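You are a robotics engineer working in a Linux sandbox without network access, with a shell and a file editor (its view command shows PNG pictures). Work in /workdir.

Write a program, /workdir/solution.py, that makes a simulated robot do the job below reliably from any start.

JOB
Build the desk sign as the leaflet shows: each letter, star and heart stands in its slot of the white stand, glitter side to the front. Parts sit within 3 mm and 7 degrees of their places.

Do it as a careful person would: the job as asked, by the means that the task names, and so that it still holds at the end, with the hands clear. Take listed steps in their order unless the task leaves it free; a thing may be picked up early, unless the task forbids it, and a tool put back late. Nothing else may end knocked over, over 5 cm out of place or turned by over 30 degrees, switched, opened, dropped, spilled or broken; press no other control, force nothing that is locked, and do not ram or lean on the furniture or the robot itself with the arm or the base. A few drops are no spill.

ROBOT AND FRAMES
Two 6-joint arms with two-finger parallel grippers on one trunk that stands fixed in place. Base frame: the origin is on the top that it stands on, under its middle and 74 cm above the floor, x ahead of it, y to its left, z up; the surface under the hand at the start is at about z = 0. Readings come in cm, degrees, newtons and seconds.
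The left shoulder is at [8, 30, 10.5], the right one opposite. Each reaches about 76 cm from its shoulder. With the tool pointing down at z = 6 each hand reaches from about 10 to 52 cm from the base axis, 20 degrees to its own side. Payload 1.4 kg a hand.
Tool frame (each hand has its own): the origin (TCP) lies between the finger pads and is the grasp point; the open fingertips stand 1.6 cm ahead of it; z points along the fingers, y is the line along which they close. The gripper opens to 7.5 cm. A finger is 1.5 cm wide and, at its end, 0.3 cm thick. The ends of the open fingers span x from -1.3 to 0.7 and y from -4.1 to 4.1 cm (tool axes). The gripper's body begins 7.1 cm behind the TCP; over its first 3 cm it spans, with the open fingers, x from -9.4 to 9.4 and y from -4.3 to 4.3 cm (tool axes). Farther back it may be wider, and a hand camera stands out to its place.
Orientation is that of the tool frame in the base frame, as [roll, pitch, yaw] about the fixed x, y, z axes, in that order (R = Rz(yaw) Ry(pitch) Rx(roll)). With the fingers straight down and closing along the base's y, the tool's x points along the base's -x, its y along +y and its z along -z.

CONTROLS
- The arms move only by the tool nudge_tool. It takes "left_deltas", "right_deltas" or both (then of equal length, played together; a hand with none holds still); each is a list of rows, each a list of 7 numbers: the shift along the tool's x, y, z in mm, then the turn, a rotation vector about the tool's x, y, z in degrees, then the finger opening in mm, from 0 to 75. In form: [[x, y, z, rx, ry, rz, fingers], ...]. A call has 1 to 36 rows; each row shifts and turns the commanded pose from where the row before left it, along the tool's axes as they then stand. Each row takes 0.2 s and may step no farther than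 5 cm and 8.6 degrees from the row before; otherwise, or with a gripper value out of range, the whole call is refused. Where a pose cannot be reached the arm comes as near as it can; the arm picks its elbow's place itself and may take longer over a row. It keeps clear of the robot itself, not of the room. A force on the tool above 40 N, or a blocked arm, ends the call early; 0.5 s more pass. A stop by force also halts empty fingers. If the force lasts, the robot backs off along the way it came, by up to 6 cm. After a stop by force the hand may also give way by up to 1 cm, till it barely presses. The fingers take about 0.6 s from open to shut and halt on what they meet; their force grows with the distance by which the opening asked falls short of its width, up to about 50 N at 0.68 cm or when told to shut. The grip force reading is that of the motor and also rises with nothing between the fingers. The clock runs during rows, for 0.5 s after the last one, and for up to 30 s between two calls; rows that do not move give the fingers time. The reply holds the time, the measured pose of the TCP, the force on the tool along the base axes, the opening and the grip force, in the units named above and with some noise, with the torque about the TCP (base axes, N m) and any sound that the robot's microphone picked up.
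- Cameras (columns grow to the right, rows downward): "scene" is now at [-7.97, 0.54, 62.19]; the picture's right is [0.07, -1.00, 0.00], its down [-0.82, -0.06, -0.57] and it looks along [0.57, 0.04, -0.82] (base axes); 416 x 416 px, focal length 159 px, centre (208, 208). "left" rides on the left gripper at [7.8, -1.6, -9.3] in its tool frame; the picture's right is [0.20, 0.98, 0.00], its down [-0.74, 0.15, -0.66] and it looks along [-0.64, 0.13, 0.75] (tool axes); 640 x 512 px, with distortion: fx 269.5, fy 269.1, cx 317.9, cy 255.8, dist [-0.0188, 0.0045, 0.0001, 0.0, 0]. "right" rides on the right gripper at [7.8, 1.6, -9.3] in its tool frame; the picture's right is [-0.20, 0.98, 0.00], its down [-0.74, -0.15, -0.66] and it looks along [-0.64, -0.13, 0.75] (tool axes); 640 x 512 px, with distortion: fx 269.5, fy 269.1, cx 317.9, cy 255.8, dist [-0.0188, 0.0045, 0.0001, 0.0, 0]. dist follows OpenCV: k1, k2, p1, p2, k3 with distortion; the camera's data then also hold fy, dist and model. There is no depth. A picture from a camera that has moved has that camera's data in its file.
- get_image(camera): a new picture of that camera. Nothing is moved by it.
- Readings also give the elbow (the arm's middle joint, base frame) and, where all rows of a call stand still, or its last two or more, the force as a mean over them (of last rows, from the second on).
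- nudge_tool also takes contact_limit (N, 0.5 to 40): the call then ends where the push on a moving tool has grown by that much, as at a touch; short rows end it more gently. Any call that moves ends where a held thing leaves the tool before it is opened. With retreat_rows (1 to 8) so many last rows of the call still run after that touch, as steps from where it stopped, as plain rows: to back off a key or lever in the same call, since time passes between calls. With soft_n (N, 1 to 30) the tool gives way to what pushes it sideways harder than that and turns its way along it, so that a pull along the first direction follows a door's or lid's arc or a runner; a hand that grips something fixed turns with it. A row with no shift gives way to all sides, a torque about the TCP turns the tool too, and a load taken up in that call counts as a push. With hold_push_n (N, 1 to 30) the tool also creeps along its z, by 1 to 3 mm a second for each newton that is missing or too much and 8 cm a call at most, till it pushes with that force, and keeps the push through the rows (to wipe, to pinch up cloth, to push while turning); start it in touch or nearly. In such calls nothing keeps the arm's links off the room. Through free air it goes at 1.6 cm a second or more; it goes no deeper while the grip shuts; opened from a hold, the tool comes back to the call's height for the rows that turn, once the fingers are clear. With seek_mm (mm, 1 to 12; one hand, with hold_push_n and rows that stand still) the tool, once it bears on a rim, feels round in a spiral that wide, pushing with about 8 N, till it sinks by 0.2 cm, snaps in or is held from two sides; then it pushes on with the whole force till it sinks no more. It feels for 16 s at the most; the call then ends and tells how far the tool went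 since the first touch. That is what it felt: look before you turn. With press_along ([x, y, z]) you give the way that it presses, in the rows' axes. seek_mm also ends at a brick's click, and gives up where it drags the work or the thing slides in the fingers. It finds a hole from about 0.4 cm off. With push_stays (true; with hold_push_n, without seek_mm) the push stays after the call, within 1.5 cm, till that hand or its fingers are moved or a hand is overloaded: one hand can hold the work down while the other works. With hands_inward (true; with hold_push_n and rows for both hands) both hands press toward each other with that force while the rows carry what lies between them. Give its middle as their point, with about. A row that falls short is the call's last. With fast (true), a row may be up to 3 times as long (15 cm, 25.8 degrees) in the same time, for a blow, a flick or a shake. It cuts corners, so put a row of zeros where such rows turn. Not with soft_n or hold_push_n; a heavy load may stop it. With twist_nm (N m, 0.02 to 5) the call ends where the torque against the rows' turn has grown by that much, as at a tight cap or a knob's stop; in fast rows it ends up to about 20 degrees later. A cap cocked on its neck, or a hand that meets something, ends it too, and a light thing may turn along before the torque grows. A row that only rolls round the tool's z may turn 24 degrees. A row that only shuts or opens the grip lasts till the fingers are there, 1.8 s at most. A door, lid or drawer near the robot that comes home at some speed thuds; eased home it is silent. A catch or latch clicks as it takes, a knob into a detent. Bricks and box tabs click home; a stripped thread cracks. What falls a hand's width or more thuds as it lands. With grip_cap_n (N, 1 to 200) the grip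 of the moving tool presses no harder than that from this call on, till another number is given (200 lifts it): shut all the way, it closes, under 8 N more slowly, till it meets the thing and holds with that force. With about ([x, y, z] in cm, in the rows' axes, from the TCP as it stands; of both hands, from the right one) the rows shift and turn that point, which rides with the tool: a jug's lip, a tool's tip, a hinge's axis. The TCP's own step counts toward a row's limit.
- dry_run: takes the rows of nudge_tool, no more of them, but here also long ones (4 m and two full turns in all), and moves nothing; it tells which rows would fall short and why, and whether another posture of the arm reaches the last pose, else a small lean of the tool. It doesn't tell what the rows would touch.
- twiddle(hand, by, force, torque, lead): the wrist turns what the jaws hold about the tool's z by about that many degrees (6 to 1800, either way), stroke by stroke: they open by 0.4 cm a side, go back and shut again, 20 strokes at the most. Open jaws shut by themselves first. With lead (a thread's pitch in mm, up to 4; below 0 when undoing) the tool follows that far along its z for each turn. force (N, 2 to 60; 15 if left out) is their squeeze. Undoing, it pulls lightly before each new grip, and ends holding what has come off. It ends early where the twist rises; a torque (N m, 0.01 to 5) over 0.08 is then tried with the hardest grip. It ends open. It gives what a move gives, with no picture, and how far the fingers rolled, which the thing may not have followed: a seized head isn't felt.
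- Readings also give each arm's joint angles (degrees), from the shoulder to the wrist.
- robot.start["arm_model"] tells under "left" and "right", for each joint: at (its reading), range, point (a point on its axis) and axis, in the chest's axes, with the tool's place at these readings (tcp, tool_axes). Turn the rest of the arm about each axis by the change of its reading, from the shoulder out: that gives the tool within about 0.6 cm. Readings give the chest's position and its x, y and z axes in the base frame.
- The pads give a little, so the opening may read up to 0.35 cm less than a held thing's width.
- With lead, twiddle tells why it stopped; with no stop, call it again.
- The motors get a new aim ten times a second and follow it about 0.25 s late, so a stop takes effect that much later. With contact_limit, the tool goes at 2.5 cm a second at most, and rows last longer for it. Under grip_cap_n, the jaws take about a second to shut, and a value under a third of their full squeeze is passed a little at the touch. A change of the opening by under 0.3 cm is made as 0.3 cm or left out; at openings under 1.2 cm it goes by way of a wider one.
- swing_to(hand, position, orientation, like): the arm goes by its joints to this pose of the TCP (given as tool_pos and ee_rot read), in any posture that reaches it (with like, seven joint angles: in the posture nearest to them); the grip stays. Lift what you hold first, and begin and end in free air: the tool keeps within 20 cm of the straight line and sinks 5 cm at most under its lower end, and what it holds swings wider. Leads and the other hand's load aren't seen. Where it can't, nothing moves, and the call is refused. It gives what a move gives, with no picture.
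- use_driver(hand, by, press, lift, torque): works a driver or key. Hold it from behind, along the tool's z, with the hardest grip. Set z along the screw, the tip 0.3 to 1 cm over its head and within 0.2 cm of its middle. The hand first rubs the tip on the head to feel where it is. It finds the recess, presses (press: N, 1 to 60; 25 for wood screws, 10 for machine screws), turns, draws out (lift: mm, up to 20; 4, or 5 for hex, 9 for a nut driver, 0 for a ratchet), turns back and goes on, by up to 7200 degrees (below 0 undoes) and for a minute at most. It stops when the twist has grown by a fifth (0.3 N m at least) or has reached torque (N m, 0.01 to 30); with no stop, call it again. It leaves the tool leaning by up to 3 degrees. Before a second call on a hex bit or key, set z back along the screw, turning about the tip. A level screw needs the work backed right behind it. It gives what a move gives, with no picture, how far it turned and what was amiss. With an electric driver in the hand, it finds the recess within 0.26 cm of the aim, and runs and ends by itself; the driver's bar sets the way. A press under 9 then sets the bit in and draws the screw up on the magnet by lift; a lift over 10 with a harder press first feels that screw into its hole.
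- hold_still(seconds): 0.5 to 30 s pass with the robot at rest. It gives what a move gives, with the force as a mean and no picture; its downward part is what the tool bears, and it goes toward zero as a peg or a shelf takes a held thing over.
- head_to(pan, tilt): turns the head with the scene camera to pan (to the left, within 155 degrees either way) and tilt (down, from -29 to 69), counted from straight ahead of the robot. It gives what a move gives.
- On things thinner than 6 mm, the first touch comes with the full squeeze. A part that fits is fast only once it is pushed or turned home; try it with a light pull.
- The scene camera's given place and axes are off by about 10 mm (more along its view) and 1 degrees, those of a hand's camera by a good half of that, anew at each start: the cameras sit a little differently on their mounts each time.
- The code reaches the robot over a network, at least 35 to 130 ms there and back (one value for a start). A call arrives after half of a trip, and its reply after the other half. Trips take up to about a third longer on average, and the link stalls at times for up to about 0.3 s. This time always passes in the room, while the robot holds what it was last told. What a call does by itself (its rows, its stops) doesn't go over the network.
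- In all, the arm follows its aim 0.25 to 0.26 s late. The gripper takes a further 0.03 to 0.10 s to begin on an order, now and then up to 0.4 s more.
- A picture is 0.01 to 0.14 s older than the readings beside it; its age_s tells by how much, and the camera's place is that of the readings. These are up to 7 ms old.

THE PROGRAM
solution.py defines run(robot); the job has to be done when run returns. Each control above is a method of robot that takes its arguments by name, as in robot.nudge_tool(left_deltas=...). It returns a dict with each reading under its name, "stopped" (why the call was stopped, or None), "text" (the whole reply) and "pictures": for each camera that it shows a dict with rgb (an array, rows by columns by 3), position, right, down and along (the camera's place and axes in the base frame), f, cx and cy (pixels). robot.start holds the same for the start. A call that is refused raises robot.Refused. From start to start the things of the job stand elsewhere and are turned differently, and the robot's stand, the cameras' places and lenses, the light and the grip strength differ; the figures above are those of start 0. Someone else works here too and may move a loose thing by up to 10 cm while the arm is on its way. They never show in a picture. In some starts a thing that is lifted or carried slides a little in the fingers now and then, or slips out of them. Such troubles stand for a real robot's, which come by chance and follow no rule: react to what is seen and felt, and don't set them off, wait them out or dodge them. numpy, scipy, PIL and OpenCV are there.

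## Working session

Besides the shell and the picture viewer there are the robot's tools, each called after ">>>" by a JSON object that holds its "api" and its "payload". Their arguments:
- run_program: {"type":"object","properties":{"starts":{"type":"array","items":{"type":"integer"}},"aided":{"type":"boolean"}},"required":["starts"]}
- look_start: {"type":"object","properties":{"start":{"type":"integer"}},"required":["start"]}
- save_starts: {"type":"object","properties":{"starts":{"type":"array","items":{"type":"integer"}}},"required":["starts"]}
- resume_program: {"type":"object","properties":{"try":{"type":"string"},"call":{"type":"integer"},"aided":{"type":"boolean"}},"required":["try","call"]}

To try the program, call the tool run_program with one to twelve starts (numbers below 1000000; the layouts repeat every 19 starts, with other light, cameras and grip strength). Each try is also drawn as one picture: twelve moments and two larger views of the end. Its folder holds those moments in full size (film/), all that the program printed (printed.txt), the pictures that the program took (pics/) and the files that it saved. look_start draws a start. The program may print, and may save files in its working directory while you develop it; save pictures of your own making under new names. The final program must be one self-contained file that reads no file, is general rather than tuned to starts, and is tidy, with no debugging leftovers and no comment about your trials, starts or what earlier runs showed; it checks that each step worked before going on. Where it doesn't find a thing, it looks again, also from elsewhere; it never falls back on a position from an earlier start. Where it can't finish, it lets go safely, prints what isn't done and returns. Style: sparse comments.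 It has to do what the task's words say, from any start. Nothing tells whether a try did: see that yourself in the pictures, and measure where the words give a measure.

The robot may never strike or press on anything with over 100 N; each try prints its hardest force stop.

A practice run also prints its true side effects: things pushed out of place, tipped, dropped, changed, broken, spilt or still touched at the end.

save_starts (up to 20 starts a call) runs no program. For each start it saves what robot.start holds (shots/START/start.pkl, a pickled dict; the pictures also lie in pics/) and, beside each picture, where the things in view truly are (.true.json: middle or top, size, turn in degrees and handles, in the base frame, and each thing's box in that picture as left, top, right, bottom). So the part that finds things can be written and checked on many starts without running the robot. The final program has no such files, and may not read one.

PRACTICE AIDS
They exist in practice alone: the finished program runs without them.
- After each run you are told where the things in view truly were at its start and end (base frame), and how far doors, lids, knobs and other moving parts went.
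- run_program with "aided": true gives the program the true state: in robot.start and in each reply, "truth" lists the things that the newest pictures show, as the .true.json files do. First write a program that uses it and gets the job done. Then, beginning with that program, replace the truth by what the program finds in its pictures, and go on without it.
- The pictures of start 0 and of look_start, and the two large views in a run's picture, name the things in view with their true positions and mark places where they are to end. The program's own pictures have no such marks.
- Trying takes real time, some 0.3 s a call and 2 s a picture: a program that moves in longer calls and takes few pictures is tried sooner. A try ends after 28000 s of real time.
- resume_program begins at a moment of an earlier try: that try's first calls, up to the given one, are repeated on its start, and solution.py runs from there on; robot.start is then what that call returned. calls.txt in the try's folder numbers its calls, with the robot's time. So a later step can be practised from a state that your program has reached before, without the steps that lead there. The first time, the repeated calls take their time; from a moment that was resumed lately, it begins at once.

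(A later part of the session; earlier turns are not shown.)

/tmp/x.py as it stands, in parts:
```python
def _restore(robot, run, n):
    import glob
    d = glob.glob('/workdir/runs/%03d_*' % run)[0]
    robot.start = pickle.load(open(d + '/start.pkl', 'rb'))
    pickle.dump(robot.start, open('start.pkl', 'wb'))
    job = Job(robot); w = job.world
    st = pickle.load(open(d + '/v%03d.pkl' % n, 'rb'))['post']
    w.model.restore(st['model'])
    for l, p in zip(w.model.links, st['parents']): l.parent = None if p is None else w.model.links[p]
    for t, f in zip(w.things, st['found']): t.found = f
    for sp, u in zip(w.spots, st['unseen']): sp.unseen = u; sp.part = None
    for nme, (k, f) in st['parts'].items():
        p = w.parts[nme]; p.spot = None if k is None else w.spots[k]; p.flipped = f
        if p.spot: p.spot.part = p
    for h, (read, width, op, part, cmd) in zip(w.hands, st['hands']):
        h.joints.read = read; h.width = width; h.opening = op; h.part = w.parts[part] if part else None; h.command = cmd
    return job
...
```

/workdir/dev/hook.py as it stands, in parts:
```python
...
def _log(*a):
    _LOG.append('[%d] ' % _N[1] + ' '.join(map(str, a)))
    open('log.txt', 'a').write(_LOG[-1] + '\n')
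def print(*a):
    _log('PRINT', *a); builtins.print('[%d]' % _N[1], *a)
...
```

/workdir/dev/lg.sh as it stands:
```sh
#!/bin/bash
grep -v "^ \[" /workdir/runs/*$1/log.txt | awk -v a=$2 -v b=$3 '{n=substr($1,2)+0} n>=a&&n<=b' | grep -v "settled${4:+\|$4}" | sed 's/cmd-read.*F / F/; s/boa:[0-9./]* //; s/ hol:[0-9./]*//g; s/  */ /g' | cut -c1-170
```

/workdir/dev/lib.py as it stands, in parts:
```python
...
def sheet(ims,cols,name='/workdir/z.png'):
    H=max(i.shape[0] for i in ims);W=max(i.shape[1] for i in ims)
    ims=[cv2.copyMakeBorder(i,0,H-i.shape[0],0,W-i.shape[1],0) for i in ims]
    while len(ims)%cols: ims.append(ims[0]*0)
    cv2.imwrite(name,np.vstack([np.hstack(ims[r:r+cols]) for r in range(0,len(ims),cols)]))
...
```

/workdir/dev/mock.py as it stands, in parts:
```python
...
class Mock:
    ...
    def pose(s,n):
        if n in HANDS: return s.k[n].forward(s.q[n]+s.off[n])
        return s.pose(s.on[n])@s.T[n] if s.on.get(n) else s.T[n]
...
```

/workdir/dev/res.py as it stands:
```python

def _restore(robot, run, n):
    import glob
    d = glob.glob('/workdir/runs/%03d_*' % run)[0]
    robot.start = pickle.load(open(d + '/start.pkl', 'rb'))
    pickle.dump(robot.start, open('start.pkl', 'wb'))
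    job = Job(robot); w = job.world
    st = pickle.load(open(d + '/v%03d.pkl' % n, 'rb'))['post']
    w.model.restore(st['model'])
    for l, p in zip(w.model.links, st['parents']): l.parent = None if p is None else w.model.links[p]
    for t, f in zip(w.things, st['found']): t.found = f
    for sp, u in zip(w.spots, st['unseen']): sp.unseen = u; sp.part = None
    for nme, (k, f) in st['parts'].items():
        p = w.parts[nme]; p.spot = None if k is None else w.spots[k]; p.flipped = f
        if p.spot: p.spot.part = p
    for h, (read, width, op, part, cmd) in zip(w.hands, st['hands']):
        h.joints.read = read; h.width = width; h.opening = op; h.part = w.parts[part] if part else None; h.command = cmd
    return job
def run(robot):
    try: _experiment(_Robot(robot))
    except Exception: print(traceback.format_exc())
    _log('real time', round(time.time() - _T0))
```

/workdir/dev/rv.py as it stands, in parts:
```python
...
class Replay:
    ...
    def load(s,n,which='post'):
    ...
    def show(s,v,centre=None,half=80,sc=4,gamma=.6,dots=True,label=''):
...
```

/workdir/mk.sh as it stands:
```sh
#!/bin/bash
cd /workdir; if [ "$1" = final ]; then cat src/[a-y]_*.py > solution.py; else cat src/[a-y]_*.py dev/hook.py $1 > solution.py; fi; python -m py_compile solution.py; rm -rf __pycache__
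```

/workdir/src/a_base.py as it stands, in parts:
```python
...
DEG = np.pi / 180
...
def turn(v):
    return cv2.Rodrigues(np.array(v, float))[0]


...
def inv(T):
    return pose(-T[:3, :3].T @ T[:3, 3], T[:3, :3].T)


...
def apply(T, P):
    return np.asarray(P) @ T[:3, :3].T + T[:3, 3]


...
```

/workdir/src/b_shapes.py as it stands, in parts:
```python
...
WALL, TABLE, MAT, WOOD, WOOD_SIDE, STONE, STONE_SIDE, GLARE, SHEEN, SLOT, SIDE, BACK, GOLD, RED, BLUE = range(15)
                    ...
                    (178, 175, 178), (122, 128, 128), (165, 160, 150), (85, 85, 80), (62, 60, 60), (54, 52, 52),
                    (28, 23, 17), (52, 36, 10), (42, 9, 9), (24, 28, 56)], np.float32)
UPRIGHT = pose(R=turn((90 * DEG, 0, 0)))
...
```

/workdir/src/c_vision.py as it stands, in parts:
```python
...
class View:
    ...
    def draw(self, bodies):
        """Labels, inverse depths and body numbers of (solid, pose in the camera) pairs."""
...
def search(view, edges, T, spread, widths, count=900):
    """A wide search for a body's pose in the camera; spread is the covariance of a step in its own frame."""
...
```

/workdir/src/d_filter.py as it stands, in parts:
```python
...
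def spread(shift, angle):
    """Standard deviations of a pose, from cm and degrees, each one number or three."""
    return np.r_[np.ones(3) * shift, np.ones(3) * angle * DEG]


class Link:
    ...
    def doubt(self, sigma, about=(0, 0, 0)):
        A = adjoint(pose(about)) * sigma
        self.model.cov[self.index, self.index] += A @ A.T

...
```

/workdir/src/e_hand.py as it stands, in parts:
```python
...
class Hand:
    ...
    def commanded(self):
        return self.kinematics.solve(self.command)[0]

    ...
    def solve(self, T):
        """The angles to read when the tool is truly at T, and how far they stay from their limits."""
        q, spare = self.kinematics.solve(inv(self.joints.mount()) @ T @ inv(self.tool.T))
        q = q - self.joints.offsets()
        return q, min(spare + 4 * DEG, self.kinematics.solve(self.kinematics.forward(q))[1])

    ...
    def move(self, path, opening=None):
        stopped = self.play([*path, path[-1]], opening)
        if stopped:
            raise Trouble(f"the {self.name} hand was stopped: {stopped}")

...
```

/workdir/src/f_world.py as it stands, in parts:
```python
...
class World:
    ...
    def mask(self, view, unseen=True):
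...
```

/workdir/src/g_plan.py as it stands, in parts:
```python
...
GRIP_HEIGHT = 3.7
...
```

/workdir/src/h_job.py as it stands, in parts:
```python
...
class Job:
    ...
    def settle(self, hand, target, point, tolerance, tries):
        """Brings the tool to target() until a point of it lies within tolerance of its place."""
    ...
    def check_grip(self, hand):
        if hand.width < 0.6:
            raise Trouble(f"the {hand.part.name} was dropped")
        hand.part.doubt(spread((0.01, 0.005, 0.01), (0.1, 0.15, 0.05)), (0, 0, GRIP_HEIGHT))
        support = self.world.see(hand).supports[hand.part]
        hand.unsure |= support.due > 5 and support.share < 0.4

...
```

```bash
cd /workdir && cat > dev/jumps.py <<'EOF'
import re,sys,glob,numpy as np
np.set_printoptions(precision=1,suppress=True)
allv=[]
for d in sorted(glob.glob(f'/workdir/runs/{sys.argv[1]}*')):
    prev=None
    for l in open(d+'/log.txt'):
        if 'PICK' in l: prev=None;name=l.split('PICK')[1].strip()
        m=re.search(r'grip d \[([^\]]*)\].*true \[([^\]]*)\] tilt (\S+)',l)
        if m:
            g,t=(np.array(m[k].split(),float) for k in(1,2))
            if np.abs(t).max()>2.6 and (prev is None or np.abs(t-prev).max()>2): print(d[-12:],name[:26],l.split()[:3],'d',g,'true',t,'prev',prev,m[3])
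            prev=t
            if np.abs(t).max()<3 and 'scene' not in l: allv.append(t)
print(np.mean(allv,0),np.std(allv,0))
EOF
python dev/jumps.py 015; grep -h "reply" runs/015*/log.txt | cut -c1-200 | head; dev/lg.sh 015_start100 236 257
```

```text
015_start100 T left 0 15 from 19 t=152 ['[77]', 'v026', 'left'] d [-0.2 -0.3 -0.1  0. ] true [-2.7  0.5  0. ] prev None 1/1
015_start100 blue star left 0 20 from 1 ['[154]', 'v054', 'left'] d [-0. -0. -0.  0.] true [-1.2 -0.1 -5. ] prev [-0.5 -0.2 -0.6] 0/1
015_start100 U left 0 15 from 17 t=390 ['[184]', 'v065', 'left'] d [-0. -0.  0. -0.] true [-0.3  0.4 -3.6] prev [-0.8  0.9 -0.1] 1/1
015_start100 S right 0 15 from 10 t=456 ['[222]', 'v078', 'right'] d [ 0.1  0.   0.  -0. ] true [  0.7  -0.3 -22.9] prev [-1.2  0.9  0.8] 1/1
015_start100 S right 0 15 from 10 t=456 ['[229]', 'v079', 'right'] d [ 0. -0. -0. -0.] true [  0.5   0.2 -19.9] prev [  0.7  -0.3 -22.9] 1/1
015_start100 S right 0 15 from 10 t=456 ['[231]', 'v080', 'left'] d [ 0.7 -0.2 -9.2  3.9] true [ -1.4   0.4 -10.8] prev [  0.5   0.2 -19.9] 1/3
015_start100 S right 0 15 from 10 t=456 ['[239]', 'v084', 'right'] d [-0.  -0.1  0.   0. ] true [ -1.9   0.8 -11.7] prev [ -2.6  -1.3 -10.5] 3/1
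015_start100 S right 0 15 from 10 t=456 ['[256]', 'v089', 'right'] d [ 0.1 -0.   0.  -0.1] true [-3.5  2.7 -9.9] prev [ -1.9   0.3 -10.6] 2/0
015_start100 S right 0 15 from 10 t=456 ['[259]', 'v090', 'scene'] d [ 0. -0. -0.  0.] true [ -2.8   2.1 -13.4] prev [-3.5  2.7 -9.9] 40/38
015_start100 S right 0 15 from 10 t=456 ['[289]', 'v097', 'left'] d [ -7.5  -0.2 -10.6   1. ] true [2.8 0.7 1.4] prev [-3.   0.7 -9.4] 4/3
015_start102 V right 0 10 from 11 t=64 ['[39]', 'v014', 'right'] d [0.1 0.2 0.1 0. ] true [ 0.6  2.6 -1.1] prev None 1/1
015_start102 V right 0 10 from 11 t=64 ['[46]', 'v016', 'left'] d [ 0. -0. -0.  0.] true [-232.8  136.1 -126.2] prev [ 0.6  2.6 -1.1] 90/54
015_start103 O right 1 15 from 19 t=178 ['[176]', 'v053', 'right'] d [-0.2  0.  -0.   0.2] true [ 0.7  0.3 -3.8] prev [ 0.3  0.3 -0.6] 4/1
015_start103 red star right 1 25 from 1 ['[258]', 'v081', 'right'] d [-0. -0. -0.  0.] true [ 0.1 -0.5 -4.5] prev [ 0.1 -0.5 -1.6] 1/0
015_start103 red star right 1 25 from 1 ['[313]', 'v097', 'right'] d [-0.1  0.1 -0.2  0.1] true [ 3.8 -1.2 -9.4] prev [ 1.7 -2.1 -0.7] 4/4
015_start103 S right 1 15 from 15 t=110 ['[423]', 'v131', 'left'] d [-6.6 -0.  -4.8  9.4] true [2.  0.2 6.9] prev [2.2 0.2 1.3] 1/9
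015_start103 S right 1 15 from 15 t=110 ['[452]', 'v139', 'left'] d [-1.5  0.1  0.8 -7.7] true [ 7.7 -0.3  5.8] prev [ 1.7 -0.3  7.4] 9/8
015_start103 S right 1 15 from 15 t=110 ['[478]', 'v147', 'right'] d [ 0.5  0.1 -0.2 -0.4] true [ 6.1 -0.7  6. ] prev [ 7.2 -2.9  5.5] 1/1
015_start103 S right 1 15 from 15 t=110 ['[504]', 'v152', 'left'] d [-4.3  0.   1.8  0.2] true [10.  -0.6  4. ] prev [ 5.8 -0.6  5.7] 1/0
015_start103 S right 1 15 from 15 t=110 ['[535]', 'v160', 'left'] d [ 3.5 -0.  -7.1  4. ] true [ 3.4 -0.2 11.8] prev [ 9.7 -0.3  4.3] 2/4
015_start103 S right 1 15 from 15 t=110 ['[544]', 'v164', 'scene'] d [-0.  0. -0.  0.] true [ 5.5 -2.5  8.1] prev [ 3.6 -0.4 11.8] 52/55
015_start103 S right 1 15 from 15 t=110 ['[546]', 'v165', 'right'] d [-0.1 -0.2  0.1  0.1] true [ 4.4 -0.5  7.4] prev [ 5.5 -2.5  8.1] 1/4
015_start104 O right 1 -20 from 14 t=78 ['[39]', 'v014', 'right'] d [-0.3 -0.   0.   0.5] true [-0.4  0.1 -6.2] prev None 2/3
015_start104 O left 1 20 from 14 t=177 ['[71]', 'v023', 'left'] d [ 0.  -0.1 -0.  -0. ] true [ 1.1 -1.5 -5. ] prev None 1/1
015_start104 V right 0 -20 from 11 t=25 ['[101]', 'v032', 'right'] d [ 0.4 -0.   0.1  0.1] true [-1.6  1.4 -3.5] prev None 2/3
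015_start104 V right 0 -20 from 11 t=25 ['[106]', 'v034', 'right'] d [-0. -0.  0.  0.] true [ 1.3 -1.5 -5.9] prev [-0.5  1.4 -5. ] 1/0
015_start104 V left 1 20 from 14 t=310 ['[124]', 'v040', 'left'] d [-0.2 -0.2  0.   0.1] true [ 1.1 -1.5 -5.7] prev None 1/1
015_start104 V left 1 20 from 14 t=310 ['[126]', 'v041', 'left'] d [ 0.  0.  0. -0.] true [ 1.2  1.4 -3. ] prev [ 1.1 -1.5 -5.7] 1/1
015_start104 T left 0 -10 from 19 t=394 ['[158]', 'v052', 'left'] d [-0.1 -0.3 -0.1 -0.2] true [-1.9 -0.2  4. ] prev None 1/2
015_start104 T left 0 -10 from 19 t=394 ['[161]', 'v053', 'left'] d [ 0.  -0.1 -0.  -0.1] true [ 2.9 -2.3  3.6] prev [-1.9 -0.2  4. ] 2/2
015_start104 T left 1 15 from 19 t=452 ['[183]', 'v060', 'left'] d [-0.2  0.6 -0.   0.2] true [ 1.1 -0.9  3.7] prev None 2/2
015_start104 E left 1 15 from 15 t=515 ['[207]', 'v068', 'left'] d [-0.   0.3 -0.1  0.1] true [ 0.9 -1.4  7.2] prev None 1/1
015_start104 red star left 0 15 from 13 ['[230]', 'v076', 'left'] d [-0.1 -0.1  0.   0.1] true [ 0.8  0.7 -5.9] prev None 1/2
015_start104 red star left 0 15 from 13 ['[233]', 'v077', 'left'] d [ 0.1  0.   0.1 -0.1] true [-2.6  2.9  2.7] prev [ 0.8  0.7 -5.9] 0/2
015_start104 red star left 0 -10 from 1 ['[255]', 'v084', 'left'] d [-0.2 -0.  -0.1 -0. ] true [-1.6  1.   4.7] prev None 1/3
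015_start104 red star left 0 -10 from 1 ['[258]', 'v085', 'left'] d [-0.1 -0.1 -0.  -0. ] true [ 2.2 -2.4  4. ] prev [-1.6  1.   4.7] 1/2
015_start104 red star left 1 15 from 19 ['[281]', 'v092', 'left'] d [-0.1 -0.  -0.1  0.2] true [ 2.2 -1.   4.5] prev None 1/2
015_start104 blue star left 1 10 from 1 ['[313]', 'v101', 'left'] d [-0.   0.4 -0.2  0.2] true [ 0.7 -1.   6.5] prev None 1/1
015_start104 blue star left 1 10 from 1 ['[317]', 'v103', 'left'] d [-0.1  0.1 -0.   0. ] true [ 0.5  1.4 -5. ] prev [ 1.5  1.9 -1.2] 2/0
015_start104 U left 1 5 from 17 t=837 ['[335]', 'v109', 'left'] d [-0.2 -0.6  0.1  0.1] true [-0.6  0.8  4.9] prev None 1/2
015_start104 U left 1 5 from 17 t=837 ['[354]', 'v115', 'scene'] d [-0. -0. -0.  0.] true [1.9 3.7 5.5] prev [-0.6 -1.9  1.8] 52/52
015_start104 S left 1 15 from 10 t=1029 ['[408]', 'v130', 'left'] d [ 0.   0.1  0.1 -0.1] true [ 0.4 -1.3 -3.1] prev None 0/1
015_start104 A left 1 15 from 18 t=1119 ['[437]', 'v139', 'left'] d [ 0.1  0.2 -0.1  0.2] true [ 1.8 -3.4  5.4] prev None 1/3
015_start104 A left 1 15 from 18 t=1119 ['[439]', 'v140', 'left'] d [-0.   0.  -0.   0.1] true [2.6 1.6 0.7] prev [ 1.8 -3.4  5.4] 1/0
015_start104 heart right 0 0 from 12 t= ['[459]', 'v147', 'right'] d [0.2 0.3 0.1 0.1] true [ 0.4  1.6 -5.4] prev None 0/2
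015_start104 heart right 0 0 from 12 t= ['[464]', 'v149', 'right'] d [ 0.3  0.   0.  -0.1] true [-0.1 -0.8 -5.4] prev [-0.8  1.3 -5.2] 0/1
015_start104 heart left 1 15 from 13 t= ['[483]', 'v155', 'left'] d [-0.1 -0.   0.1  0. ] true [ 0.  -1.9 -5.6] prev None 1/0
015_start104 heart left 1 15 from 13 t= ['[485]', 'v156', 'left'] d [-0.  0. -0.  0.] true [ 1.6  1.8 -6.9] prev [ 0.  -1.9 -5.6] 2/0
015_start105 E left 0 15 from 15 t=216 ['[108]', 'v036', 'left'] d [ 0.1  0.2 -0.  -0.1] true [ 0.5  2.8 -0.5] prev None 1/1
015_start106 heart right 0 15 from 12 t ['[304]', 'v104', 'right'] d [ 0.1  0.6 -0.  -0.1] true [-1.4  2.9  0.8] prev None 2/0
015_start107 S right 0 30 from 10 t=866 ['[356]', 'v121', 'right'] d [-0.  -0.1 -0.1 -0.2] true [2.7 0.6 1.5] prev None 1/0
015_start107 S left 1 10 from 13 t=921 ['[381]', 'v130', 'left'] d [-0.1 -0.1  0.   0. ] true [-1.  -0.4 -4.2] prev [-0.7 -0.3 -0.1] 7/8
015_start107 A left 1 -5 from 18 t=1013 ['[429]', 'v148', 'left'] d [-3.5  0.1 -4.4  4.3] true [0.8 0.6 4.1] prev [-0.1  1.2  0.2] 1/5
015_start107 A left 1 -5 from 18 t=1013 ['[455]', 'v155', 'left'] d [-0.5 -0.2 -2.4 -0.3] true [ 2.2  1.1 10.7] prev [1.6 1.4 8.6] 7/1
015_start108 S left 1 10 from 13 t=631 ['[277]', 'v095', 'left'] d [ 0. -0. -0. -0.] true [ 0.6  0.2 -6.3] prev [0.7 0.5 0.3] 4/4
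015_start109 V right 1 35 from 11 t=43 ['[29]', 'v010', 'right'] d [ 0.1 -0.2  0.   0. ] true [-2.7 -0.1 -0.5] prev None 1/1
[ 0.   0.1 -0.2] [1.1 0.8 0.8]
[40]     reply nudge_tool stopped in row 9 (right hand): the held thing left the tool; the commanded pose is now the measured one ['clock: 83.6', 'stopped in row 9 (right hand): the held thing left th
[236] v083 right S:23/0.41 | grip d [ 0.14 0.13 -0.1 -0.14] sd [0.5 0.33 0.89] true [ -2.58 -1.31 -10.46] tilt 1/3
[239] v084 right S:19/0.66 | grip d [-0.02 -0.07 0.02 0.01] sd [0.49 0.34 0.89] true [ -1.88 0.8 -11.71] tilt 3/1
[240] foot [ 2.33 0.23 10.32 -0.29 -0.6 0.28] F[-1.7, 0.0, 15.4] w 1.15
[240] !! None [ 0.23 -2.77 -2.77 3.91 1.77 -0.22] []
[241] foot [ 2.96 0.35 10.07 -0.25 -0.31 -0.09] F[-1.8, -0.4, 12.3] w 1.15
[241] !! None [-0.16 -2.78 -2.31 3.48 1.77 -0.41] []
[242] foot [ 2.25 0.24 10.48 -0.27 -0.65 -0.07] F[0.3, 0.3, 14.5] w 1.15
[242] !! None [ 0.1 -2.3 -2.11 3.26 2.15 -0.03] []
[243] foot [ 1.97 0.05 10.68 -0.39 -0.56 -0.2 ] F[-0.4, -0.5, 11.3] w 1.15
[243] !! None [-0.04 -1.83 -1.61 2.55 2.27 -0.09] []
[244] foot [ 2.17 0.09 10.24 -0.3 -0.46 -0.26] F[0.3, 1.0, 15.2] w 1.15
[244] !! None [-0.14 -2.37 -2.57 3.92 2.21 -0.13] []
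[245] foot [ 2.01 -0.38 9.24 0.07 -0.36 -0.13] F[-1.4, 1.4, 24.4] w 1.15
[245] !! None [-0.03 -3.74 -3.95 6.28 2.25 -0.14] []
[246] foot [ 3.37 -2.39 4.81 -0.12 -0.55 0.11] F[-3.2, 2.4, 29.5] w 1.15
[246] !! None [-0.03 -4.75 -4.62 8.12 2.39 -0.38] []
[247] foot [ 1.72 0.35 9.89 0.16 -0.26 -0.1 ] F[-3.2, -1.4, 8.0] w 1.15
[247] !! None [-0.08 -2.61 -1.46 2.5 2.19 -0.24] []
[248] v085 right S:17/0.53 | grip d [ 0.05 -0.22 0.02 -0.01] sd [0.75 0.44 1.17] true [ -3.48 0.56 -10.56] tilt 1/0
[248] INSPECT False
[250] v086 left sta:14/0.84 S:44/0.48 | grip d [-2.15 -0.05 0.14 2.73] sd [0.84 0.48 1.46] true [ -2.08 0.4 -10.75] tilt 1/2
[252] v087 left S:16/0.56 | grip d [ 0.45 0.3 -0.26 -0.35] sd [0.67 0.4 1.4 ] true [ -2.31 0.17 -10.46] tilt 1/2
[253] v088 right !S:23/0.35 | grip d [-0.13 -0.05 -0.03 0.03] sd [0.66 0.39 1.4 ] true [ -1.85 0.32 -10.59] tilt 1/2
[256] v089 right S:21/0.75 !hol:81/0.32 | grip d [ 0.15 -0.04 0.04 -0.14] sd [0.63 0.39 1.37] true [-3.45 2.71 -9.9 ] tilt 2/0
[256] PRINT Looking again: the holder isn't where it was.
[256] SURVEY [np.False_, np.True_, np.False_]
```

```bash
cd /workdir && dev/lg.sh 015_start100 146 170; echo; dev/lg.sh 015_start100 177 186; echo; dev/lg.sh 015_start100 205 232; echo; dev/lg.sh 015_start108 270 284; cd dev; python rv.py ../runs/015_start100 S 77 78 79 80 81 97
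```

```text
[148] v051 left sta:13/0.99 
[150] v052 left sta:40/1.00 blu:13/0.77 | grip d [0.26 0.09 0.13 0.39] sd [0.4 0.26 0.49] 
[152] v053 left sta:45/1.00 blu:11/0.80 | grip d [-0.03 0.2 -0. -0.02] sd [0.53 0.34 0.65] true [-0.53 -0.16 -0.55] tilt 1/0
[152] PLACE blue star 5 0
[154] v054 left sta:32/0.96 !blu:15/0.23 | grip d [-0. -0. -0. 0.] sd [0.55 0.35 0.67] true [-1.17 -0.15 -4.99] tilt 0/1
[156] v055 left sta:35/0.92 blu:12/0.50 | grip d [ 0.05 0.06 -0.02 -0.03] sd [0.56 0.36 0.68] true [-0.86 0.15 -4.61] tilt 2/1
[156] INSPECT True
[158] v056 right sta:155/0.99 blu:42/1.00 | grip d [-0.86 0.08 -4.44 1.67] sd [0.4 0.39 0.4 ] true [-0.78 0.14 -0.25] tilt 2/2
[159] v057 left sta:31/0.94 blu:14/0.72 | grip d [ 0.01 -0. -0.04 -0.03] sd [0.37 0.33 0.39] true [-0.65 0.24 -0.18] tilt 2/2
[162] v058 left sta:30/0.97 blu:15/0.70 | grip d [ 0.01 0.02 -0.02 -0.01] sd [0.39 0.34 0.42] true [-0.83 -0.17 -0.79] tilt 1/1
[163] foot [-1.46 -0.3 12.75 -0.6 0.35 -0.15] F[2.6, -2.5, 0.5] w 1.15
[164] foot [ 0.6 0.67 18.33 0.26 0.15 0.09] F[3.0, -1.9, 0.3] w 1.15
[165] foot [ 0.08 -0.72 16.21 -0. -0.07 0.09] F[2.9, -2.6, 2.1] w 1.15
[166] foot [ 1.81 0.69 5.37 0.29 -0.47 0.1 ] F[3.4, -2.5, 0.3] w 1.15
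[167] foot [ 2.29 0.74 0.89 0.39 -0.67 0.04] F[3.4, -3.7, 3.2] w 1.15
[168] foot [ 1.89 1.16 0.8 0.39 -0.67 0.14] F[-0.2, 0.3, -0.1] w 2.15
[170] v059 left sta:15/0.89 
[170] seated [-0.21 -0.1 -0.33 -0.45 -0.07 0.78]
[170] PICK U left 0 15 from 17 t=390

[177] v062 left sta:9/0.38 
[179] v063 left sta:9/0.15 U:21/0.75 | grip d [-0.77 0.02 -0.04 -0.46] sd [0.37 0.27 0.47] 
[181] v064 left sta:7/0.70 U:19/0.67 | grip d [-0.15 -0.05 -0.03 -0.06] sd [0.49 0.33 0.62] true [-0.77 0.88 -0.1 ] tilt 0/1
[181] PLACE U 6 0
[184] v065 left sta:103/0.88 !U:23/0.33 | grip d [-0. -0. 0. -0.] sd [0.51 0.34 0.64] true [-0.29 0.4 -3.63] tilt 1/1
[186] v066 left sta:46/0.78 !red:57/0.26 !U:22/0.37 | grip d [-0. -0. 0. 0.] sd [0.53 0.36 0.66] true [ 0.13 0.04 -3.61] tilt 1/0
[186] INSPECT True

[206] v073 right sta:11/0.92 
[208] v074 right sta:20/1.00 S:17/0.60 | grip d [ 0.2 0.01 -0.02 0.13] sd [0.34 0.23 0.47] 
[210] v075 right sta:24/0.98 S:16/0.65 | grip d [ 0.02 -0.01 0. -0. ] sd [0.48 0.32 0.64] true [-0.24 0.35 0.33] tilt 1/1
[210] PLACE S 14 0
[213] v076 right S:21/0.72 | grip d [-0.11 0.12 -0.1 0.11] sd [0.37 0.32 0.59] true [-1.8 1.07 0.97] tilt 4/4
[215] v077 right S:16/0.47 | grip d [ 0.1 0.01 -0. -0.08] sd [0.39 0.33 0.6 ] true [-1.16 0.86 0.75] tilt 1/1
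[216] foot [ 0.07 0.52 23.68 0.37 -0.2 -0.04] F[2.1, 0.7, 8.7] w 1.15
[217] foot [ 0.51 0.22 23.44 0.44 0.23 0.44] F[-0.2, 1.8, 14.5] w 1.15
[217] !! None [ 0.2 -1.61 -2.38 2.85 0.66 -0.16] []
[218] foot [ 0.62 0.23 23.01 0.53 -0. 0.14] F[0.0, 1.8, 16.6] w 1.15
[218] !! None [ 0.31 -2.06 -2.63 3.29 0.87 0.06] []
[219] foot [ 0.6 0.28 22.6 0.63 -0.23 0.06] F[-1.5, 1.6, 17.0] w 1.15
[219] !! None [ 0.5 -2.34 -2.74 3.52 1.13 0.3 ] []
[220] foot [ 1.04 -2.4 17.7 0.33 -0.11 0.27] F[-3.6, 1.2, 29.6] w 1.15
[220] !! None [ 0.44 -3.83 -4.67 7.11 0.96 -0.01] []
[221] foot [ 0.23 0.08 21.62 1.1 0.19 0.27] F[-3.0, -0.3, 19.5] w 1.15
[221] !! None [ 0.4 -3.27 -2.74 3.78 0.9 -0.05] []
[222] v078 right S:12/0.42 | grip d [ 0.07 0.03 0.04 -0.01] sd [0.72 0.45 1.01] true [ 0.68 -0.3 -22.89] tilt 1/1
[223] foot [ 0.11 0.25 23.17 0.46 0.18 -0.1 ] F[-1.2, 0.5, 19.6] w 1.15
[223] !! None [ 0.18 -3.01 -3.22 4.3 0.83 0. ] []
[224] foot [ 0.53 0.04 22.7 0.25 -0.15 0.04] F[-2.0, 1.1, 23.1] w 1.15
[224] !! None [ 0.3 -3.17 -3.63 4.94 1.12 0.04] []
[225] foot [ 0.7 -0.05 22. 0.33 -0.16 0.26] F[-2.1, 1.9, 25.1] w 1.15
[225] !! None [ 0.32 -3.59 -3.75 5.25 1.28 -0.09] []
[226] foot [ 0.91 -0.92 20.01 -0.16 -0.5 -0.07] F[-2.5, 0.4, 24.7] w 1.15
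[226] !! None [ 0.43 -3.48 -4.04 5.91 1.47 0.22] []
[227] foot [ 0.99 -2.83 15.27 -0.08 -0.29 0.25] F[-4.3, 2.8, 34.9] w 1.15
[227] !! None [ 0.4 -5.22 -5.2 8.57 1.32 -0.16] []
[228] foot [ 0.43 -0.69 17.25 0.2 -0.18 0.33] F[-4.8, -1.1, 21.6] w 1.15
[228] !! None [ 0.37 -3.76 -3.03 4.6 1.32 -0.27] []
[229] v079 right !S:15/0.27 | grip d [ 0.01 -0. -0. -0.01] sd [0.95 0.55 1.3 ] true [ 0.49 0.21 -19.93] tilt 1/1
[229] INSPECT True
[231] v080 left sta:15/0.92 S:45/0.49 | grip d [ 0.69 -0.23 -9.22 3.9 ] sd [0.86 0.54 1.2 ] true [ -1.39 0.36 -10.75] tilt 1/3

[270] v092 left 
[272] v093 left S:13/0.85 | grip d [ 0.49 -0.22 -0.03 0.45] sd [0.4 0.3 0.64] 
[274] v094 left S:10/0.37 | grip d [ 0.14 -0.13 -0.12 0.06] sd [0.49 0.35 0.74] true [0.73 0.51 0.34] tilt 0/0
[274] PLACE S 7 0
[277] v095 left sta:66/0.88 !S:13/0.39 | grip d [ 0. -0. -0. -0.] sd [0.51 0.36 0.75] true [ 0.63 0.19 -6.34] tilt 4/4
[279] v096 left sta:51/0.79 S:11/0.38 | grip d [-0.04 -0.08 0.01 0.04] sd [0.46 0.37 0.71] true [ 0.56 0.51 -6.25] tilt 0/0
[279] INSPECT True
[281] v097 right sta:123/0.96 S:27/0.76 | grip d [ 0.85 0.03 -5.4 -1.74] sd [0.67 0.47 1.08] true [ 0.57 0.56 -0.87] tilt 0/2
[282] v098 left sta:44/0.82 S:14/0.42 | grip d [-0.32 0.16 -0.18 0.33] sd [0.44 0.38 0.82] true [ 0.73 0.64 -0.39] tilt 0/2
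```

View /workdir/z.png

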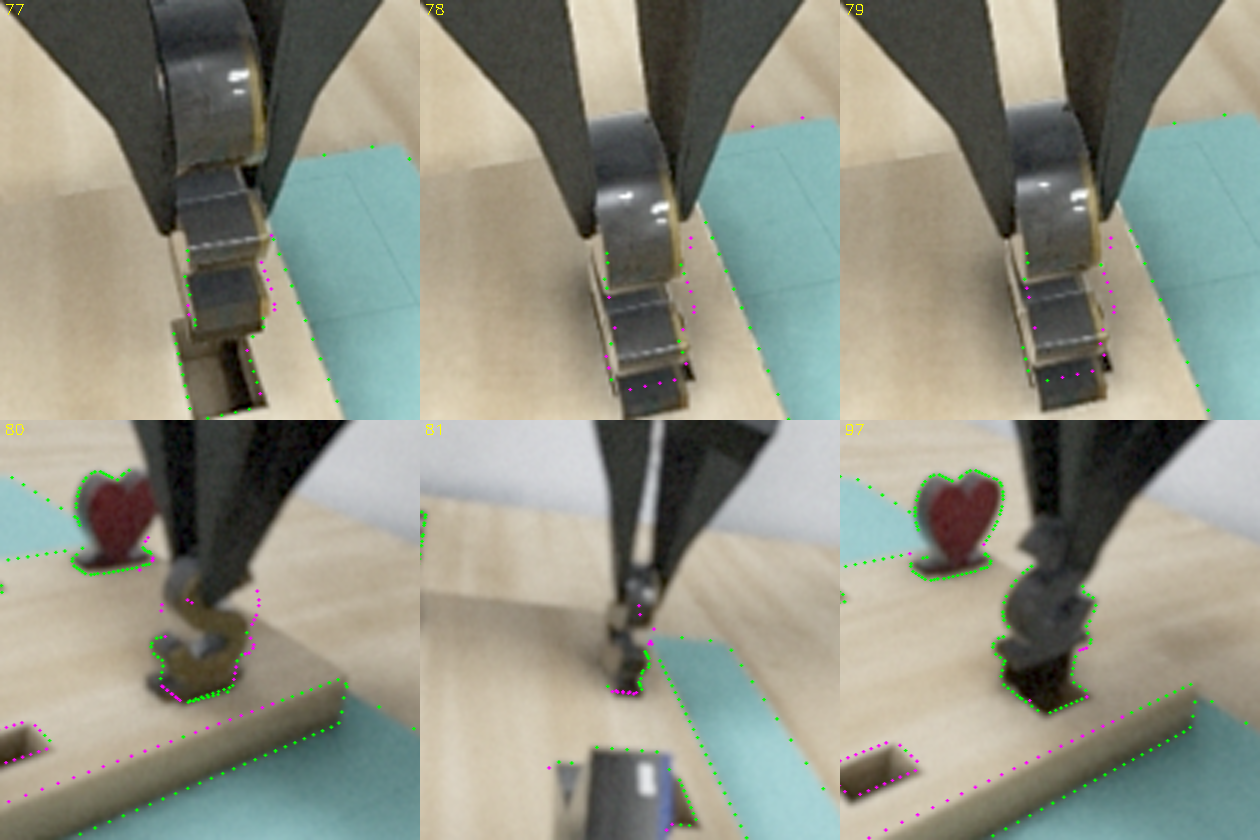

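```bash
cd /workdir/dev && cat > d1.py <<'EOF'
from rv import *
ims=[]
for run,name,ns in(('103','S',(131,)),('107','A',(141,145)),('108','S',(97,))):
    r=Replay('../runs/015_start'+run)
    for n in ns:
        for wh in ('pre','post') if n==131 else ('post',):
            v=r.load(n,wh);ims.append(r.show(v,apply(r.w.parts[name].pose(),(0,0,2)),half=70,sc=3,label=str(n)+wh))
r=Replay('../runs/015_start107');v=r.load(139);ims.append(r.show(v,apply(r.w.parts['A'].pose(),(0,0,3)),half=105,sc=2,label='139'))
sheet(ims,3)
EOF
python d1.py
```

```text
(no output)
```

View /workdir/z.png

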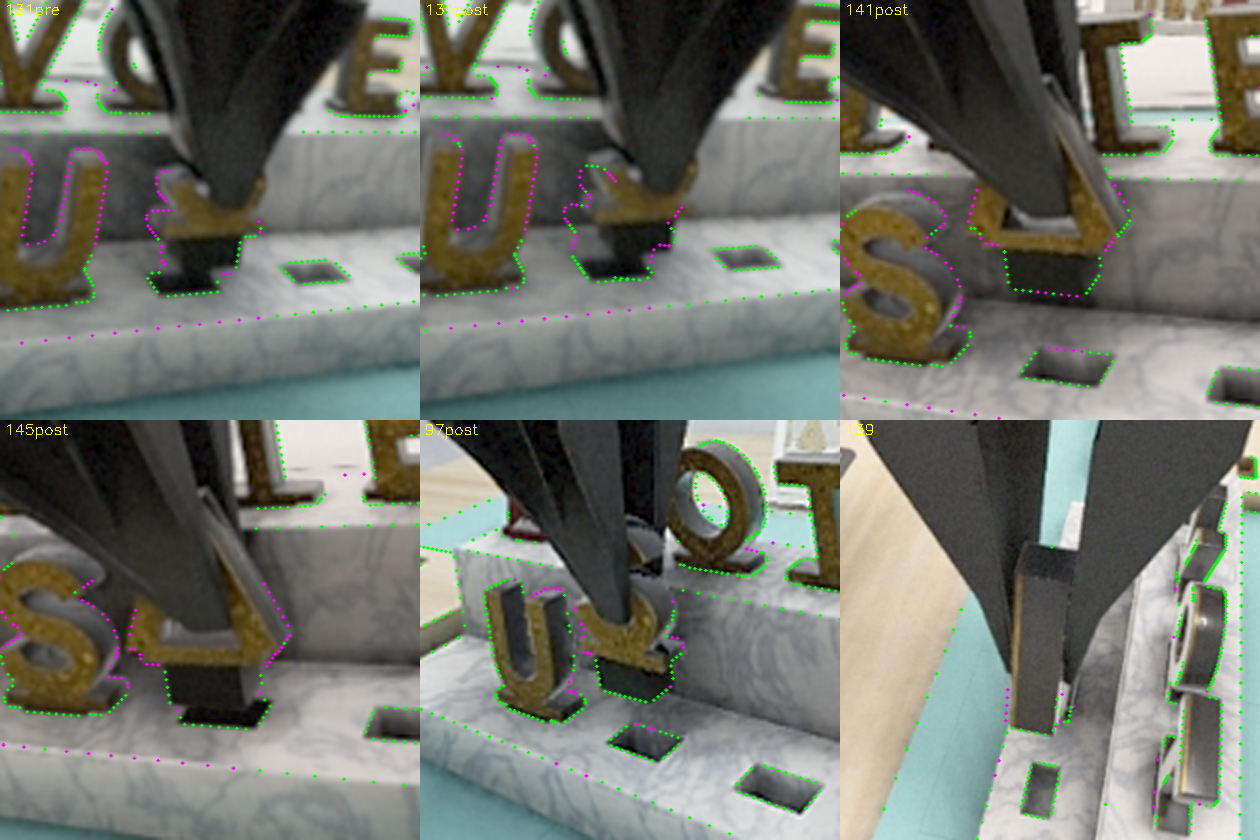

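```bash
cd /workdir && sed -i "s#d = glob.glob('/workdir/runs/%03d_\*' % run)\[0\]#d = '/workdir/runs/' + run#" dev/res.py && sed -n '80,86p' runs/015_start103/calls.txt | cut -c1-150 && cat > dev/x3.py <<'EOF'
def _experiment(robot):
    job = _restore(robot, '015_start103', 27); w = job.world; hand = w.hands[1]; part = hand.part
    spot, flipped = w.stand.spots[2], 0
    w._spot = (spot, flipped)
    def target(shift, tilt, s):
        V = np.array([1.1 * s[0], 0.6 * s[1], 0])
        R = pose(V) @ pose(R=turn((-s[1] * 5 * DEG * tilt, s[0] * 3 * DEG * tilt, 0))) @ pose(-V)
        return spot.pose() @ pose(shift) @ R @ inv(part.T)
    def foot(): return (inv(spot.pose()) @ part.pose())[:3, 3]
    def go(delta, *ways):
        path, a = [], hand.commanded()
        for T, n in ways:
            b = hand.solve(T)[0] + delta
            path += list(np.linspace(a, b, n + 1)[1:]); a = b
        hand.move(path)
    for e, s in (((0, 0), (1, 1)), ((.15, .15), (1, 1)), ((-.15, -.15), (1, 1)), ((.15, -.15), (1, 1)), ((-.15, .15), (1, 1)),
                 ((0, 0), (-1, -1)), ((.15, .15), (-1, -1)), ((-.15, -.15), (-1, -1)), ((.15, -.15), (-1, 1)), ((-.15, .15), (1, -1))):
        e, s = np.array(e), np.array(s); _log('TRY', e, s)
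        o = e - 0.13 * s
        hand.lags = []
        job.settle(hand, lambda: target((*o, 1.65), 1, s), part.T[:3, 3], (0.07, 0.07, 0.3), 2)
        delta = hand.commanded() - hand.solve(target((*o, 1.65), 1, s))[0]
        go(delta, (target((*o, 0.8), 1, s), 6))
        go(delta, (target((*(o + 0.3 * s), 0.7), 1, s), 4))
        go(delta, (target((*(o + 0.55 * s), 0.55), 1, s), 4))
        go(delta, (target((*(e + 0.1 * s), -0.2), 0, s), 6))
        _log('RESULT', e, s, foot() * 10)
        go(delta, (target((*e, 0.8), 0, s), 4), (target((*e, 3), 0, s), 6))
        spot.thing.doubt(spread((0.08, 0.08, 0), (0, 0, 0.3)))
        part.doubt(spread((0.03, 0.02, 0.03), (0.4, 0.8, 0.1)), (0, 0, GRIP_HEIGHT))
        job.check_grip(hand)
EOF
cat dev/res.py dev/x3.py > /tmp/x.py && ./mk.sh /tmp/x.py
```

```text
80 159.1 s nudge_tool
81 159.2 s get_image
82 161.3 s nudge_tool
83 161.3 s get_image
84 164.0 s nudge_tool
85 167.0 s nudge_tool
86 170.0 s nudge_tool
```

>>> {"api": "resume_program", "payload": {"try": "015_start103", "call": 83, "aided": true}}

```text
start 103: the program ran to its end; ended at 312 s after 76 calls; force stops 0; side effects: sign o is still touched; picture: runs/016_start103/film.png
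truly, at the start (base frame, cm): sign stand middle [27.0, -0.8, 3.9], turned -90.0 degrees; standing star middle [24.0, -26.7, 4.1], turned -90.0 degrees; standing v letter middle [33.0, -30.3, 4.0], turned -90.0 degrees; standing o letter middle [24.0, -33.9, 4.2], turned -90.0 degrees; standing t letter middle [24.0, 25.1, 4.0], turned 90.0 degrees; standing e letter middle [33.0, 35.5, 4.0], turned -90.0 degrees; standing star middle [33.0, 28.7, 4.1], turned -90.0 degrees; standing u letter middle [33.0, 21.9, 4.1], turned 90.0 degrees; standing s letter middle [33.0, -23.5, 4.1], turned 90.0 degrees; standing a letter middle [24.0, 32.3, 4.1], turned -90.0 degrees; standing heart middle [33.0, -37.1, 3.9], turned -90.0 degrees; letter holder middle [28.5, 28.7, 1.7], turned -90.0 degrees; letter holder middle [28.5, -30.3, 1.7], turned -90.0 degrees; work board middle [34.0, -0.8, 0.4], turned -90.0 degrees; sign leaflet middle [62.9, -2.1, 13.3], turned -90.0 degrees
truly, at the end (base frame, cm): sign stand middle [27.0, -0.8, 3.9], turned -90.0 degrees; standing star middle [24.0, -26.7, 4.1], turned -90.0 degrees; standing v letter middle [29.4, 7.0, 8.5], turned -90.0 degrees; standing o letter middle [29.3, 1.9, 11.9], turned -90.0 degrees; standing t letter middle [24.0, 25.1, 4.0], turned 90.0 degrees; standing e letter middle [33.0, 35.5, 4.0], turned -90.0 degrees; standing star middle [33.0, 28.7, 4.1], turned -90.0 degrees; standing u letter middle [33.0, 21.9, 4.1], turned 90.0 degrees; standing s letter middle [33.0, -23.5, 4.1], turned 90.0 degrees; standing a letter middle [24.0, 32.3, 4.1], turned -90.0 degrees; work board middle [34.0, -0.8, 0.4], turned -90.0 degrees; letter holder middle [28.5, 28.7, 1.7], turned -90.0 degrees; sign leaflet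 middle [62.9, -2.1, 13.3], turned -90.0 degrees; letter holder middle [28.5, -30.3, 1.7], turned -90.0 degrees
```

```bash
cd /workdir && dev/lg.sh 016_start103 0 100 '!!' | sed 's/ w 1.1.*//; s/| grip.*true/true/'
```

```text
[0] TRY [0 0] [1 1]
[1] foot [-1.15 -1.08 19.15 -4.9 3.26 0.21] F[0.3, 2.4, 0.9]
[2] foot [-0.91 -1.46 12.17 -4.9 3.36 0.22] F[1.3, 1.6, 2.8]
[3] foot [ 0.03 0.22 11.97 -5.06 3.75 0.13] F[3.2, 2.1, 4.0]
[4] foot [ 0.67 2.7 9.85 -5.04 3.99 0.47] F[0.4, 1.8, 1.5]
[5] foot [-0.22 1.72 0.39 -0.25 0.85 0.4 ] F[1.2, 1.7, 3.6]
[5] RESULT [0 0] [1 1] [-0.22 1.72 0.39]
[7] v000 right sta:106/0.97 O:10/0.85 true [ 0.56 -0.17 -0.51] tilt 1/0
[7] TRY [0.15 0.15] [1 1]
[8] foot [-0.76 0.37 21.37 -4.56 3.19 0.18] F[0.2, 1.2, 1.7]
[9] foot [ 0.64 0.19 15.66 -5.39 3.23 -0.01] F[0.8, 0.5, 0.6]
[10] foot [ 0.45 0.18 11.9 -5.19 3.52 0.06] F[1.1, -0.2, 3.9]
[11] foot [ 1.09 2.27 11.03 -5.17 3.89 0.11] F[0.1, 1.9, 2.5]
[12] foot [ 0.66 3.09 8.77 -5.35 4.16 0.31] F[0.1, 0.7, 1.0]
[13] foot [-0.23 2. 0.55 -0.95 1.48 0.46] F[0.6, 1.0, 2.4]
[13] RESULT [0.15 0.15] [1 1] [-0.23 2. 0.55]
[15] v001 right sta:104/0.98 O:9/0.92 true [ 0.02 0.06 -0.87] tilt 1/1
[15] TRY [-0.15 -0.15] [1 1]
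[16] foot [-2.97 -2.86 20.57 -4.67 3.17 0.31] F[-0.5, 0.5, 0.4]
[17] foot [-2.41 -2.98 12.42 -4.77 3.07 0.33] F[1.7, 1.4, 4.1]
[18] foot [-0.68 -0.07 12.12 -4.74 3.34 0.37] F[2.4, 2.3, 3.1]
[19] foot [-0.16 0.83 12.33 -5. 3.93 0.33] F[2.2, 1.7, 5.2]
[20] foot [-1.25 -0.52 12.11 -0.02 1.97 0.38] F[1.1, 0.8, 8.0]
[20] RESULT [-0.15 -0.15] [1 1] [-1.25 -0.52 12.11]
[22] v002 right sta:109/0.98 O:11/0.93 true [-0.09 0.29 -0.89] tilt 1/1
[22] TRY [ 0.15 -0.15] [1 1]
[23] foot [-0.02 -4.04 19.77 -4.92 3.2 0.22] F[-0.2, 1.1, 0.6]
[24] foot [ 0.67 -1.43 19.41 -4.8 3.11 0.11] F[0.4, -0.5, 0.9]
[25] foot [ 0.72 -1.68 12.17 -4.9 3.02 0.03] F[0.8, 1.7, 2.2]
[26] foot [ 1.42 0.33 11.84 -4.97 3.29 0.1 ] F[0.9, 1.5, 3.9]
[27] foot [ 2.11 1.27 12.06 -5.04 4.08 0.02] F[0.8, 2.6, 4.3]
[28] foot [ 0.86 0.34 12.06 -0.07 2.12 -0.05] F[1.6, 0.2, 8.6]
[28] RESULT [ 0.15 -0.15] [1 1] [ 0.86 0.34 12.06]
[30] v003 right sta:107/0.98 O:10/0.92 true [ 0.51 -0.01 -0.34] tilt 1/1
[30] TRY [-0.15 0.15] [1 1]
[31] foot [-3.48 -0.15 19.91 -4.75 3.41 -0.05] F[-0.4, 1.4, 0.8]
[32] foot [-1.95 -0.08 19.19 -4.94 2.8 0.07] F[1.8, 3.1, 1.5]
[33] foot [-1.58 -0.34 11.93 -5.04 2.7 0.09] F[1.3, 2.8, 3.7]
[34] foot [-0.92 2.41 11.65 -5.11 3.08 0.07] F[-0.1, 1.6, 2.4]
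[35] foot [ 0.44 2.57 8.8 -5.29 3.06 0.13] F[-0.2, 1.4, 1.2]
[36] foot [-0.54 1.43 0.27 -0.86 0.45 0.53] F[0.9, -0.1, 4.2]
[36] RESULT [-0.15 0.15] [1 1] [-0.54 1.43 0.27]
[38] v004 right sta:105/0.99 O:9/0.92 true [-0.2 0.41 -0.22] tilt 1/1
[38] TRY [0 0] [-1 -1]
[39] foot [ 1.22 0.75 13.63 4.65 -3.33 0.23] F[0.3, 1.2, -0.9]
[40] foot [ 0.73 0.98 18.87 5.23 -3.09 0.11] F[1.2, 1.4, 1.8]
[41] foot [ 0.75 1.3 13.2 5.41 -2.78 0.06] F[2.5, 3.0, 3.7]
[42] foot [-0.22 -0.18 13.28 5.42 -2.77 0.27] F[1.5, 2.5, 3.2]
[43] foot [-0.5 -0.61 13.4 5.59 -2.85 0.02] F[2.1, 1.8, 3.8]
[44] foot [-1.3 0.25 11.95 1.2 0.68 -0.04] F[0.2, -0.1, 4.1]
[44] RESULT [0 0] [-1 -1] [-1.3 0.25 11.95]
[46] v005 right sta:109/0.98 O:10/0.92 true [ 0.05 0.6 -0.89] tilt 0/1
[46] TRY [0.15 0.15] [-1 -1]
[47] foot [ 2.58 2.62 17.26 4.95 -2.91 0.27] F[-1.5, -0.6, -0.1]
[48] foot [ 0.81 3. 9.09 5.03 -2.49 0.25] F[0.8, 2.4, 1.0]
[49] foot [-0.11 1.61 8.34 4.94 -2.49 0.47] F[1.0, 0.9, 0.8]
[50] foot [-0.91 0.48 8.55 5.12 -2.56 0.31] F[1.3, -0.4, 0.1]
[51] foot [-0.13 2.04 1.02 0.43 0.48 -0.18] F[1.0, 0.7, 0.9]
[51] RESULT [0.15 0.15] [-1 -1] [-0.13 2.04 1.02]
[53] v006 right sta:108/0.98 O:9/0.83 true [ 0.27 0.38 -0.13] tilt 0/0
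[53] TRY [-0.15 -0.15] [-1 -1]
[54] foot [-0.76 -1.08 18.02 4.98 -3.17 0.03] F[0.3, 1.3, 0.8]
[55] foot [ 0.16 0.76 16.7 4.89 -2.98 -0.05] F[1.1, 1.6, 1.5]
[56] foot [-0.55 1.03 13.24 5.08 -2.67 0.01] F[1.3, 2.8, 4.0]
[57] foot [-1.56 -0.47 13.07 5.17 -2.55 0.18] F[0.9, 0.6, 3.7]
[58] foot [-1.98 -1.2 13.17 5.35 -2.72 -0.07] F[1.9, 1.6, 6.4]
[59] foot [-1.33 0.56 12.06 1.35 1.21 -0.23] F[1.5, 1.6, 9.9]
[59] RESULT [-0.15 -0.15] [-1 -1] [-1.33 0.56 12.06]
[61] v007 right sta:107/0.98 O:11/0.93 true [-0.38 0.13 0.25] tilt 0/1
[61] TRY [ 0.15 -0.15] [-1 1]
[62] foot [ 3.26 -2.95 20.33 -4.86 -2.78 -0.06] F[-1.3, -1.5, -0.1]
[63] foot [ 2.5 -2.25 12.17 -4.76 -2.68 -0.08] F[1.9, 2.1, 3.4]
[64] foot [ 2.11 -2.22 12.15 -4.86 -2.68 -0.05] F[-3.3, -2.5, -0.8]
[65] foot [ 1.05 -1.05 12.17 -5.06 -2.89 -0.02] F[-4.0, -3.2, -0.9]
[66] foot [-0.63 -1.29 11.66 -0.22 1.68 -0.02] F[1.9, 1.2, 6.9]
[66] RESULT [ 0.15 -0.15] [-1 1] [-0.63 -1.29 11.66]
[68] v008 right sta:107/0.98 O:11/0.93 true [0.6 0.76 0.25] tilt 1/1
[68] TRY [-0.15 0.15] [ 1 -1]
[69] foot [-2.28 1.84 14.24 4.65 2.51 0.28] F[1.7, 2.1, 1.0]
[70] foot [-3.15 2.87 16.69 4.93 3.03 0.02] F[1.1, 2.1, 0.2]
[71] foot [-3.64 3.3 11.78 5.2 3.35 0.04] F[1.2, 2.7, 3.5]
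[72] foot [-3.51 3.39 11.71 5.66 3.96 -0. ] F[2.2, 2.8, 2.1]
[73] foot [-3.96 2.88 11.79 6.2 4.69 0.12] F[2.3, 2.7, 1.9]
[74] foot [-2.93 2.9 11.39 1.62 2.11 -0.46] F[-4.2, -2.9, 1.8]
[74] RESULT [-0.15 0.15] [ 1 -1] [-2.93 2.9 11.39]
[76] v009 right sta:107/0.98 O:10/0.92 true [0.5 0.49 0.36] tilt 0/1
[76] real time 390
```

```bash
cd /workdir && python - <<'EOF'
p='src/b_shapes.py';s=open(p).read()
s=s.replace("(28, 23, 17), (52, 36, 10), (42, 9, 9), (24, 28, 56)], np.float32)","(28, 23, 17), (52, 36, 10), (42, 9, 9), (24, 28, 56)], np.float32)")
open(p,'w').write(s)
EOF
cd dev && cat > colstat.py <<'EOF'
from rv import *
acc={}
for run in sorted(glob.glob('/workdir/runs/015_start10[0345689]')):
    r=Replay(run);w=r.w
    for f in sorted(glob.glob(run+'/v*.pkl'))[6::5]:
        v=r.load(int(f[-7:-4]))
        if not v.eye: continue
        w.mask(v);back=inv(v.T);L=v.draw([(t.solid,back@t.pose()) for t in w.things if t.found])[0]
        for k in range(15):
            m=cv2.erode(((L==k)&(v.blocked==0)).astype(np.uint8),np.ones((5,5),np.uint8))>0
            if m.sum()>20: acc.setdefault(k,[]).append(np.median(v.rgb[m],0))
names='WALL TABLE MAT WOOD WOOD_SIDE STONE STONE_SIDE GLARE SHEEN SLOT SIDE BACK GOLD RED BLUE'.split()
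for k,a in sorted(acc.items()):
    a=np.array(a);o=np.argsort(a.sum(1));n=len(a);print(names[k],n,*[a[o[int(n*q)-2:int(n*q)+3]].mean(0).round() for q in(.1,.5,.9)])
EOF
python colstat.py
```

```text
WALL 178 [133. 125. 116.] [186. 186. 186.] [213. 215. 216.]
TABLE 179 [169. 150. 118.] [193. 172. 138.] [218. 199. 163.]
MAT 179 [102. 159. 156.] [133. 190. 190.] [148. 213. 215.]
WOOD 165 [161. 143. 111.] [192. 174. 140.] [222. 204. 170.]
WOOD_SIDE 109 [57. 55. 38.] [80. 78. 57.] [110. 107.  81.]
STONE 125 [137. 138. 136.] [182. 182. 182.] [227. 226. 225.]
STONE_SIDE 96 [58. 70. 67.] [ 98. 104. 102.] [144. 151. 151.]
GLARE 54 [61. 63. 53.] [148. 135. 110.] [180. 183. 177.]
SHEEN 64 [30. 27. 22.] [82. 87. 85.] [127. 121. 110.]
SLOT 161 [24. 17.  9.] [42. 38. 29.] [63. 60. 54.]
SIDE 178 [23. 21. 17.] [35. 33. 31.] [48. 50. 46.]
BACK 61 [22. 18. 12.] [34. 30. 22.] [53. 48. 39.]
GOLD 41 [38. 28.  7.] [56. 43. 13.] [84. 75. 52.]
RED 36 [42.  7.  6.] [54. 16. 13.] [73. 44. 32.]
BLUE 29 [14. 19. 33.] [22. 32. 65.] [65. 66. 84.]
```

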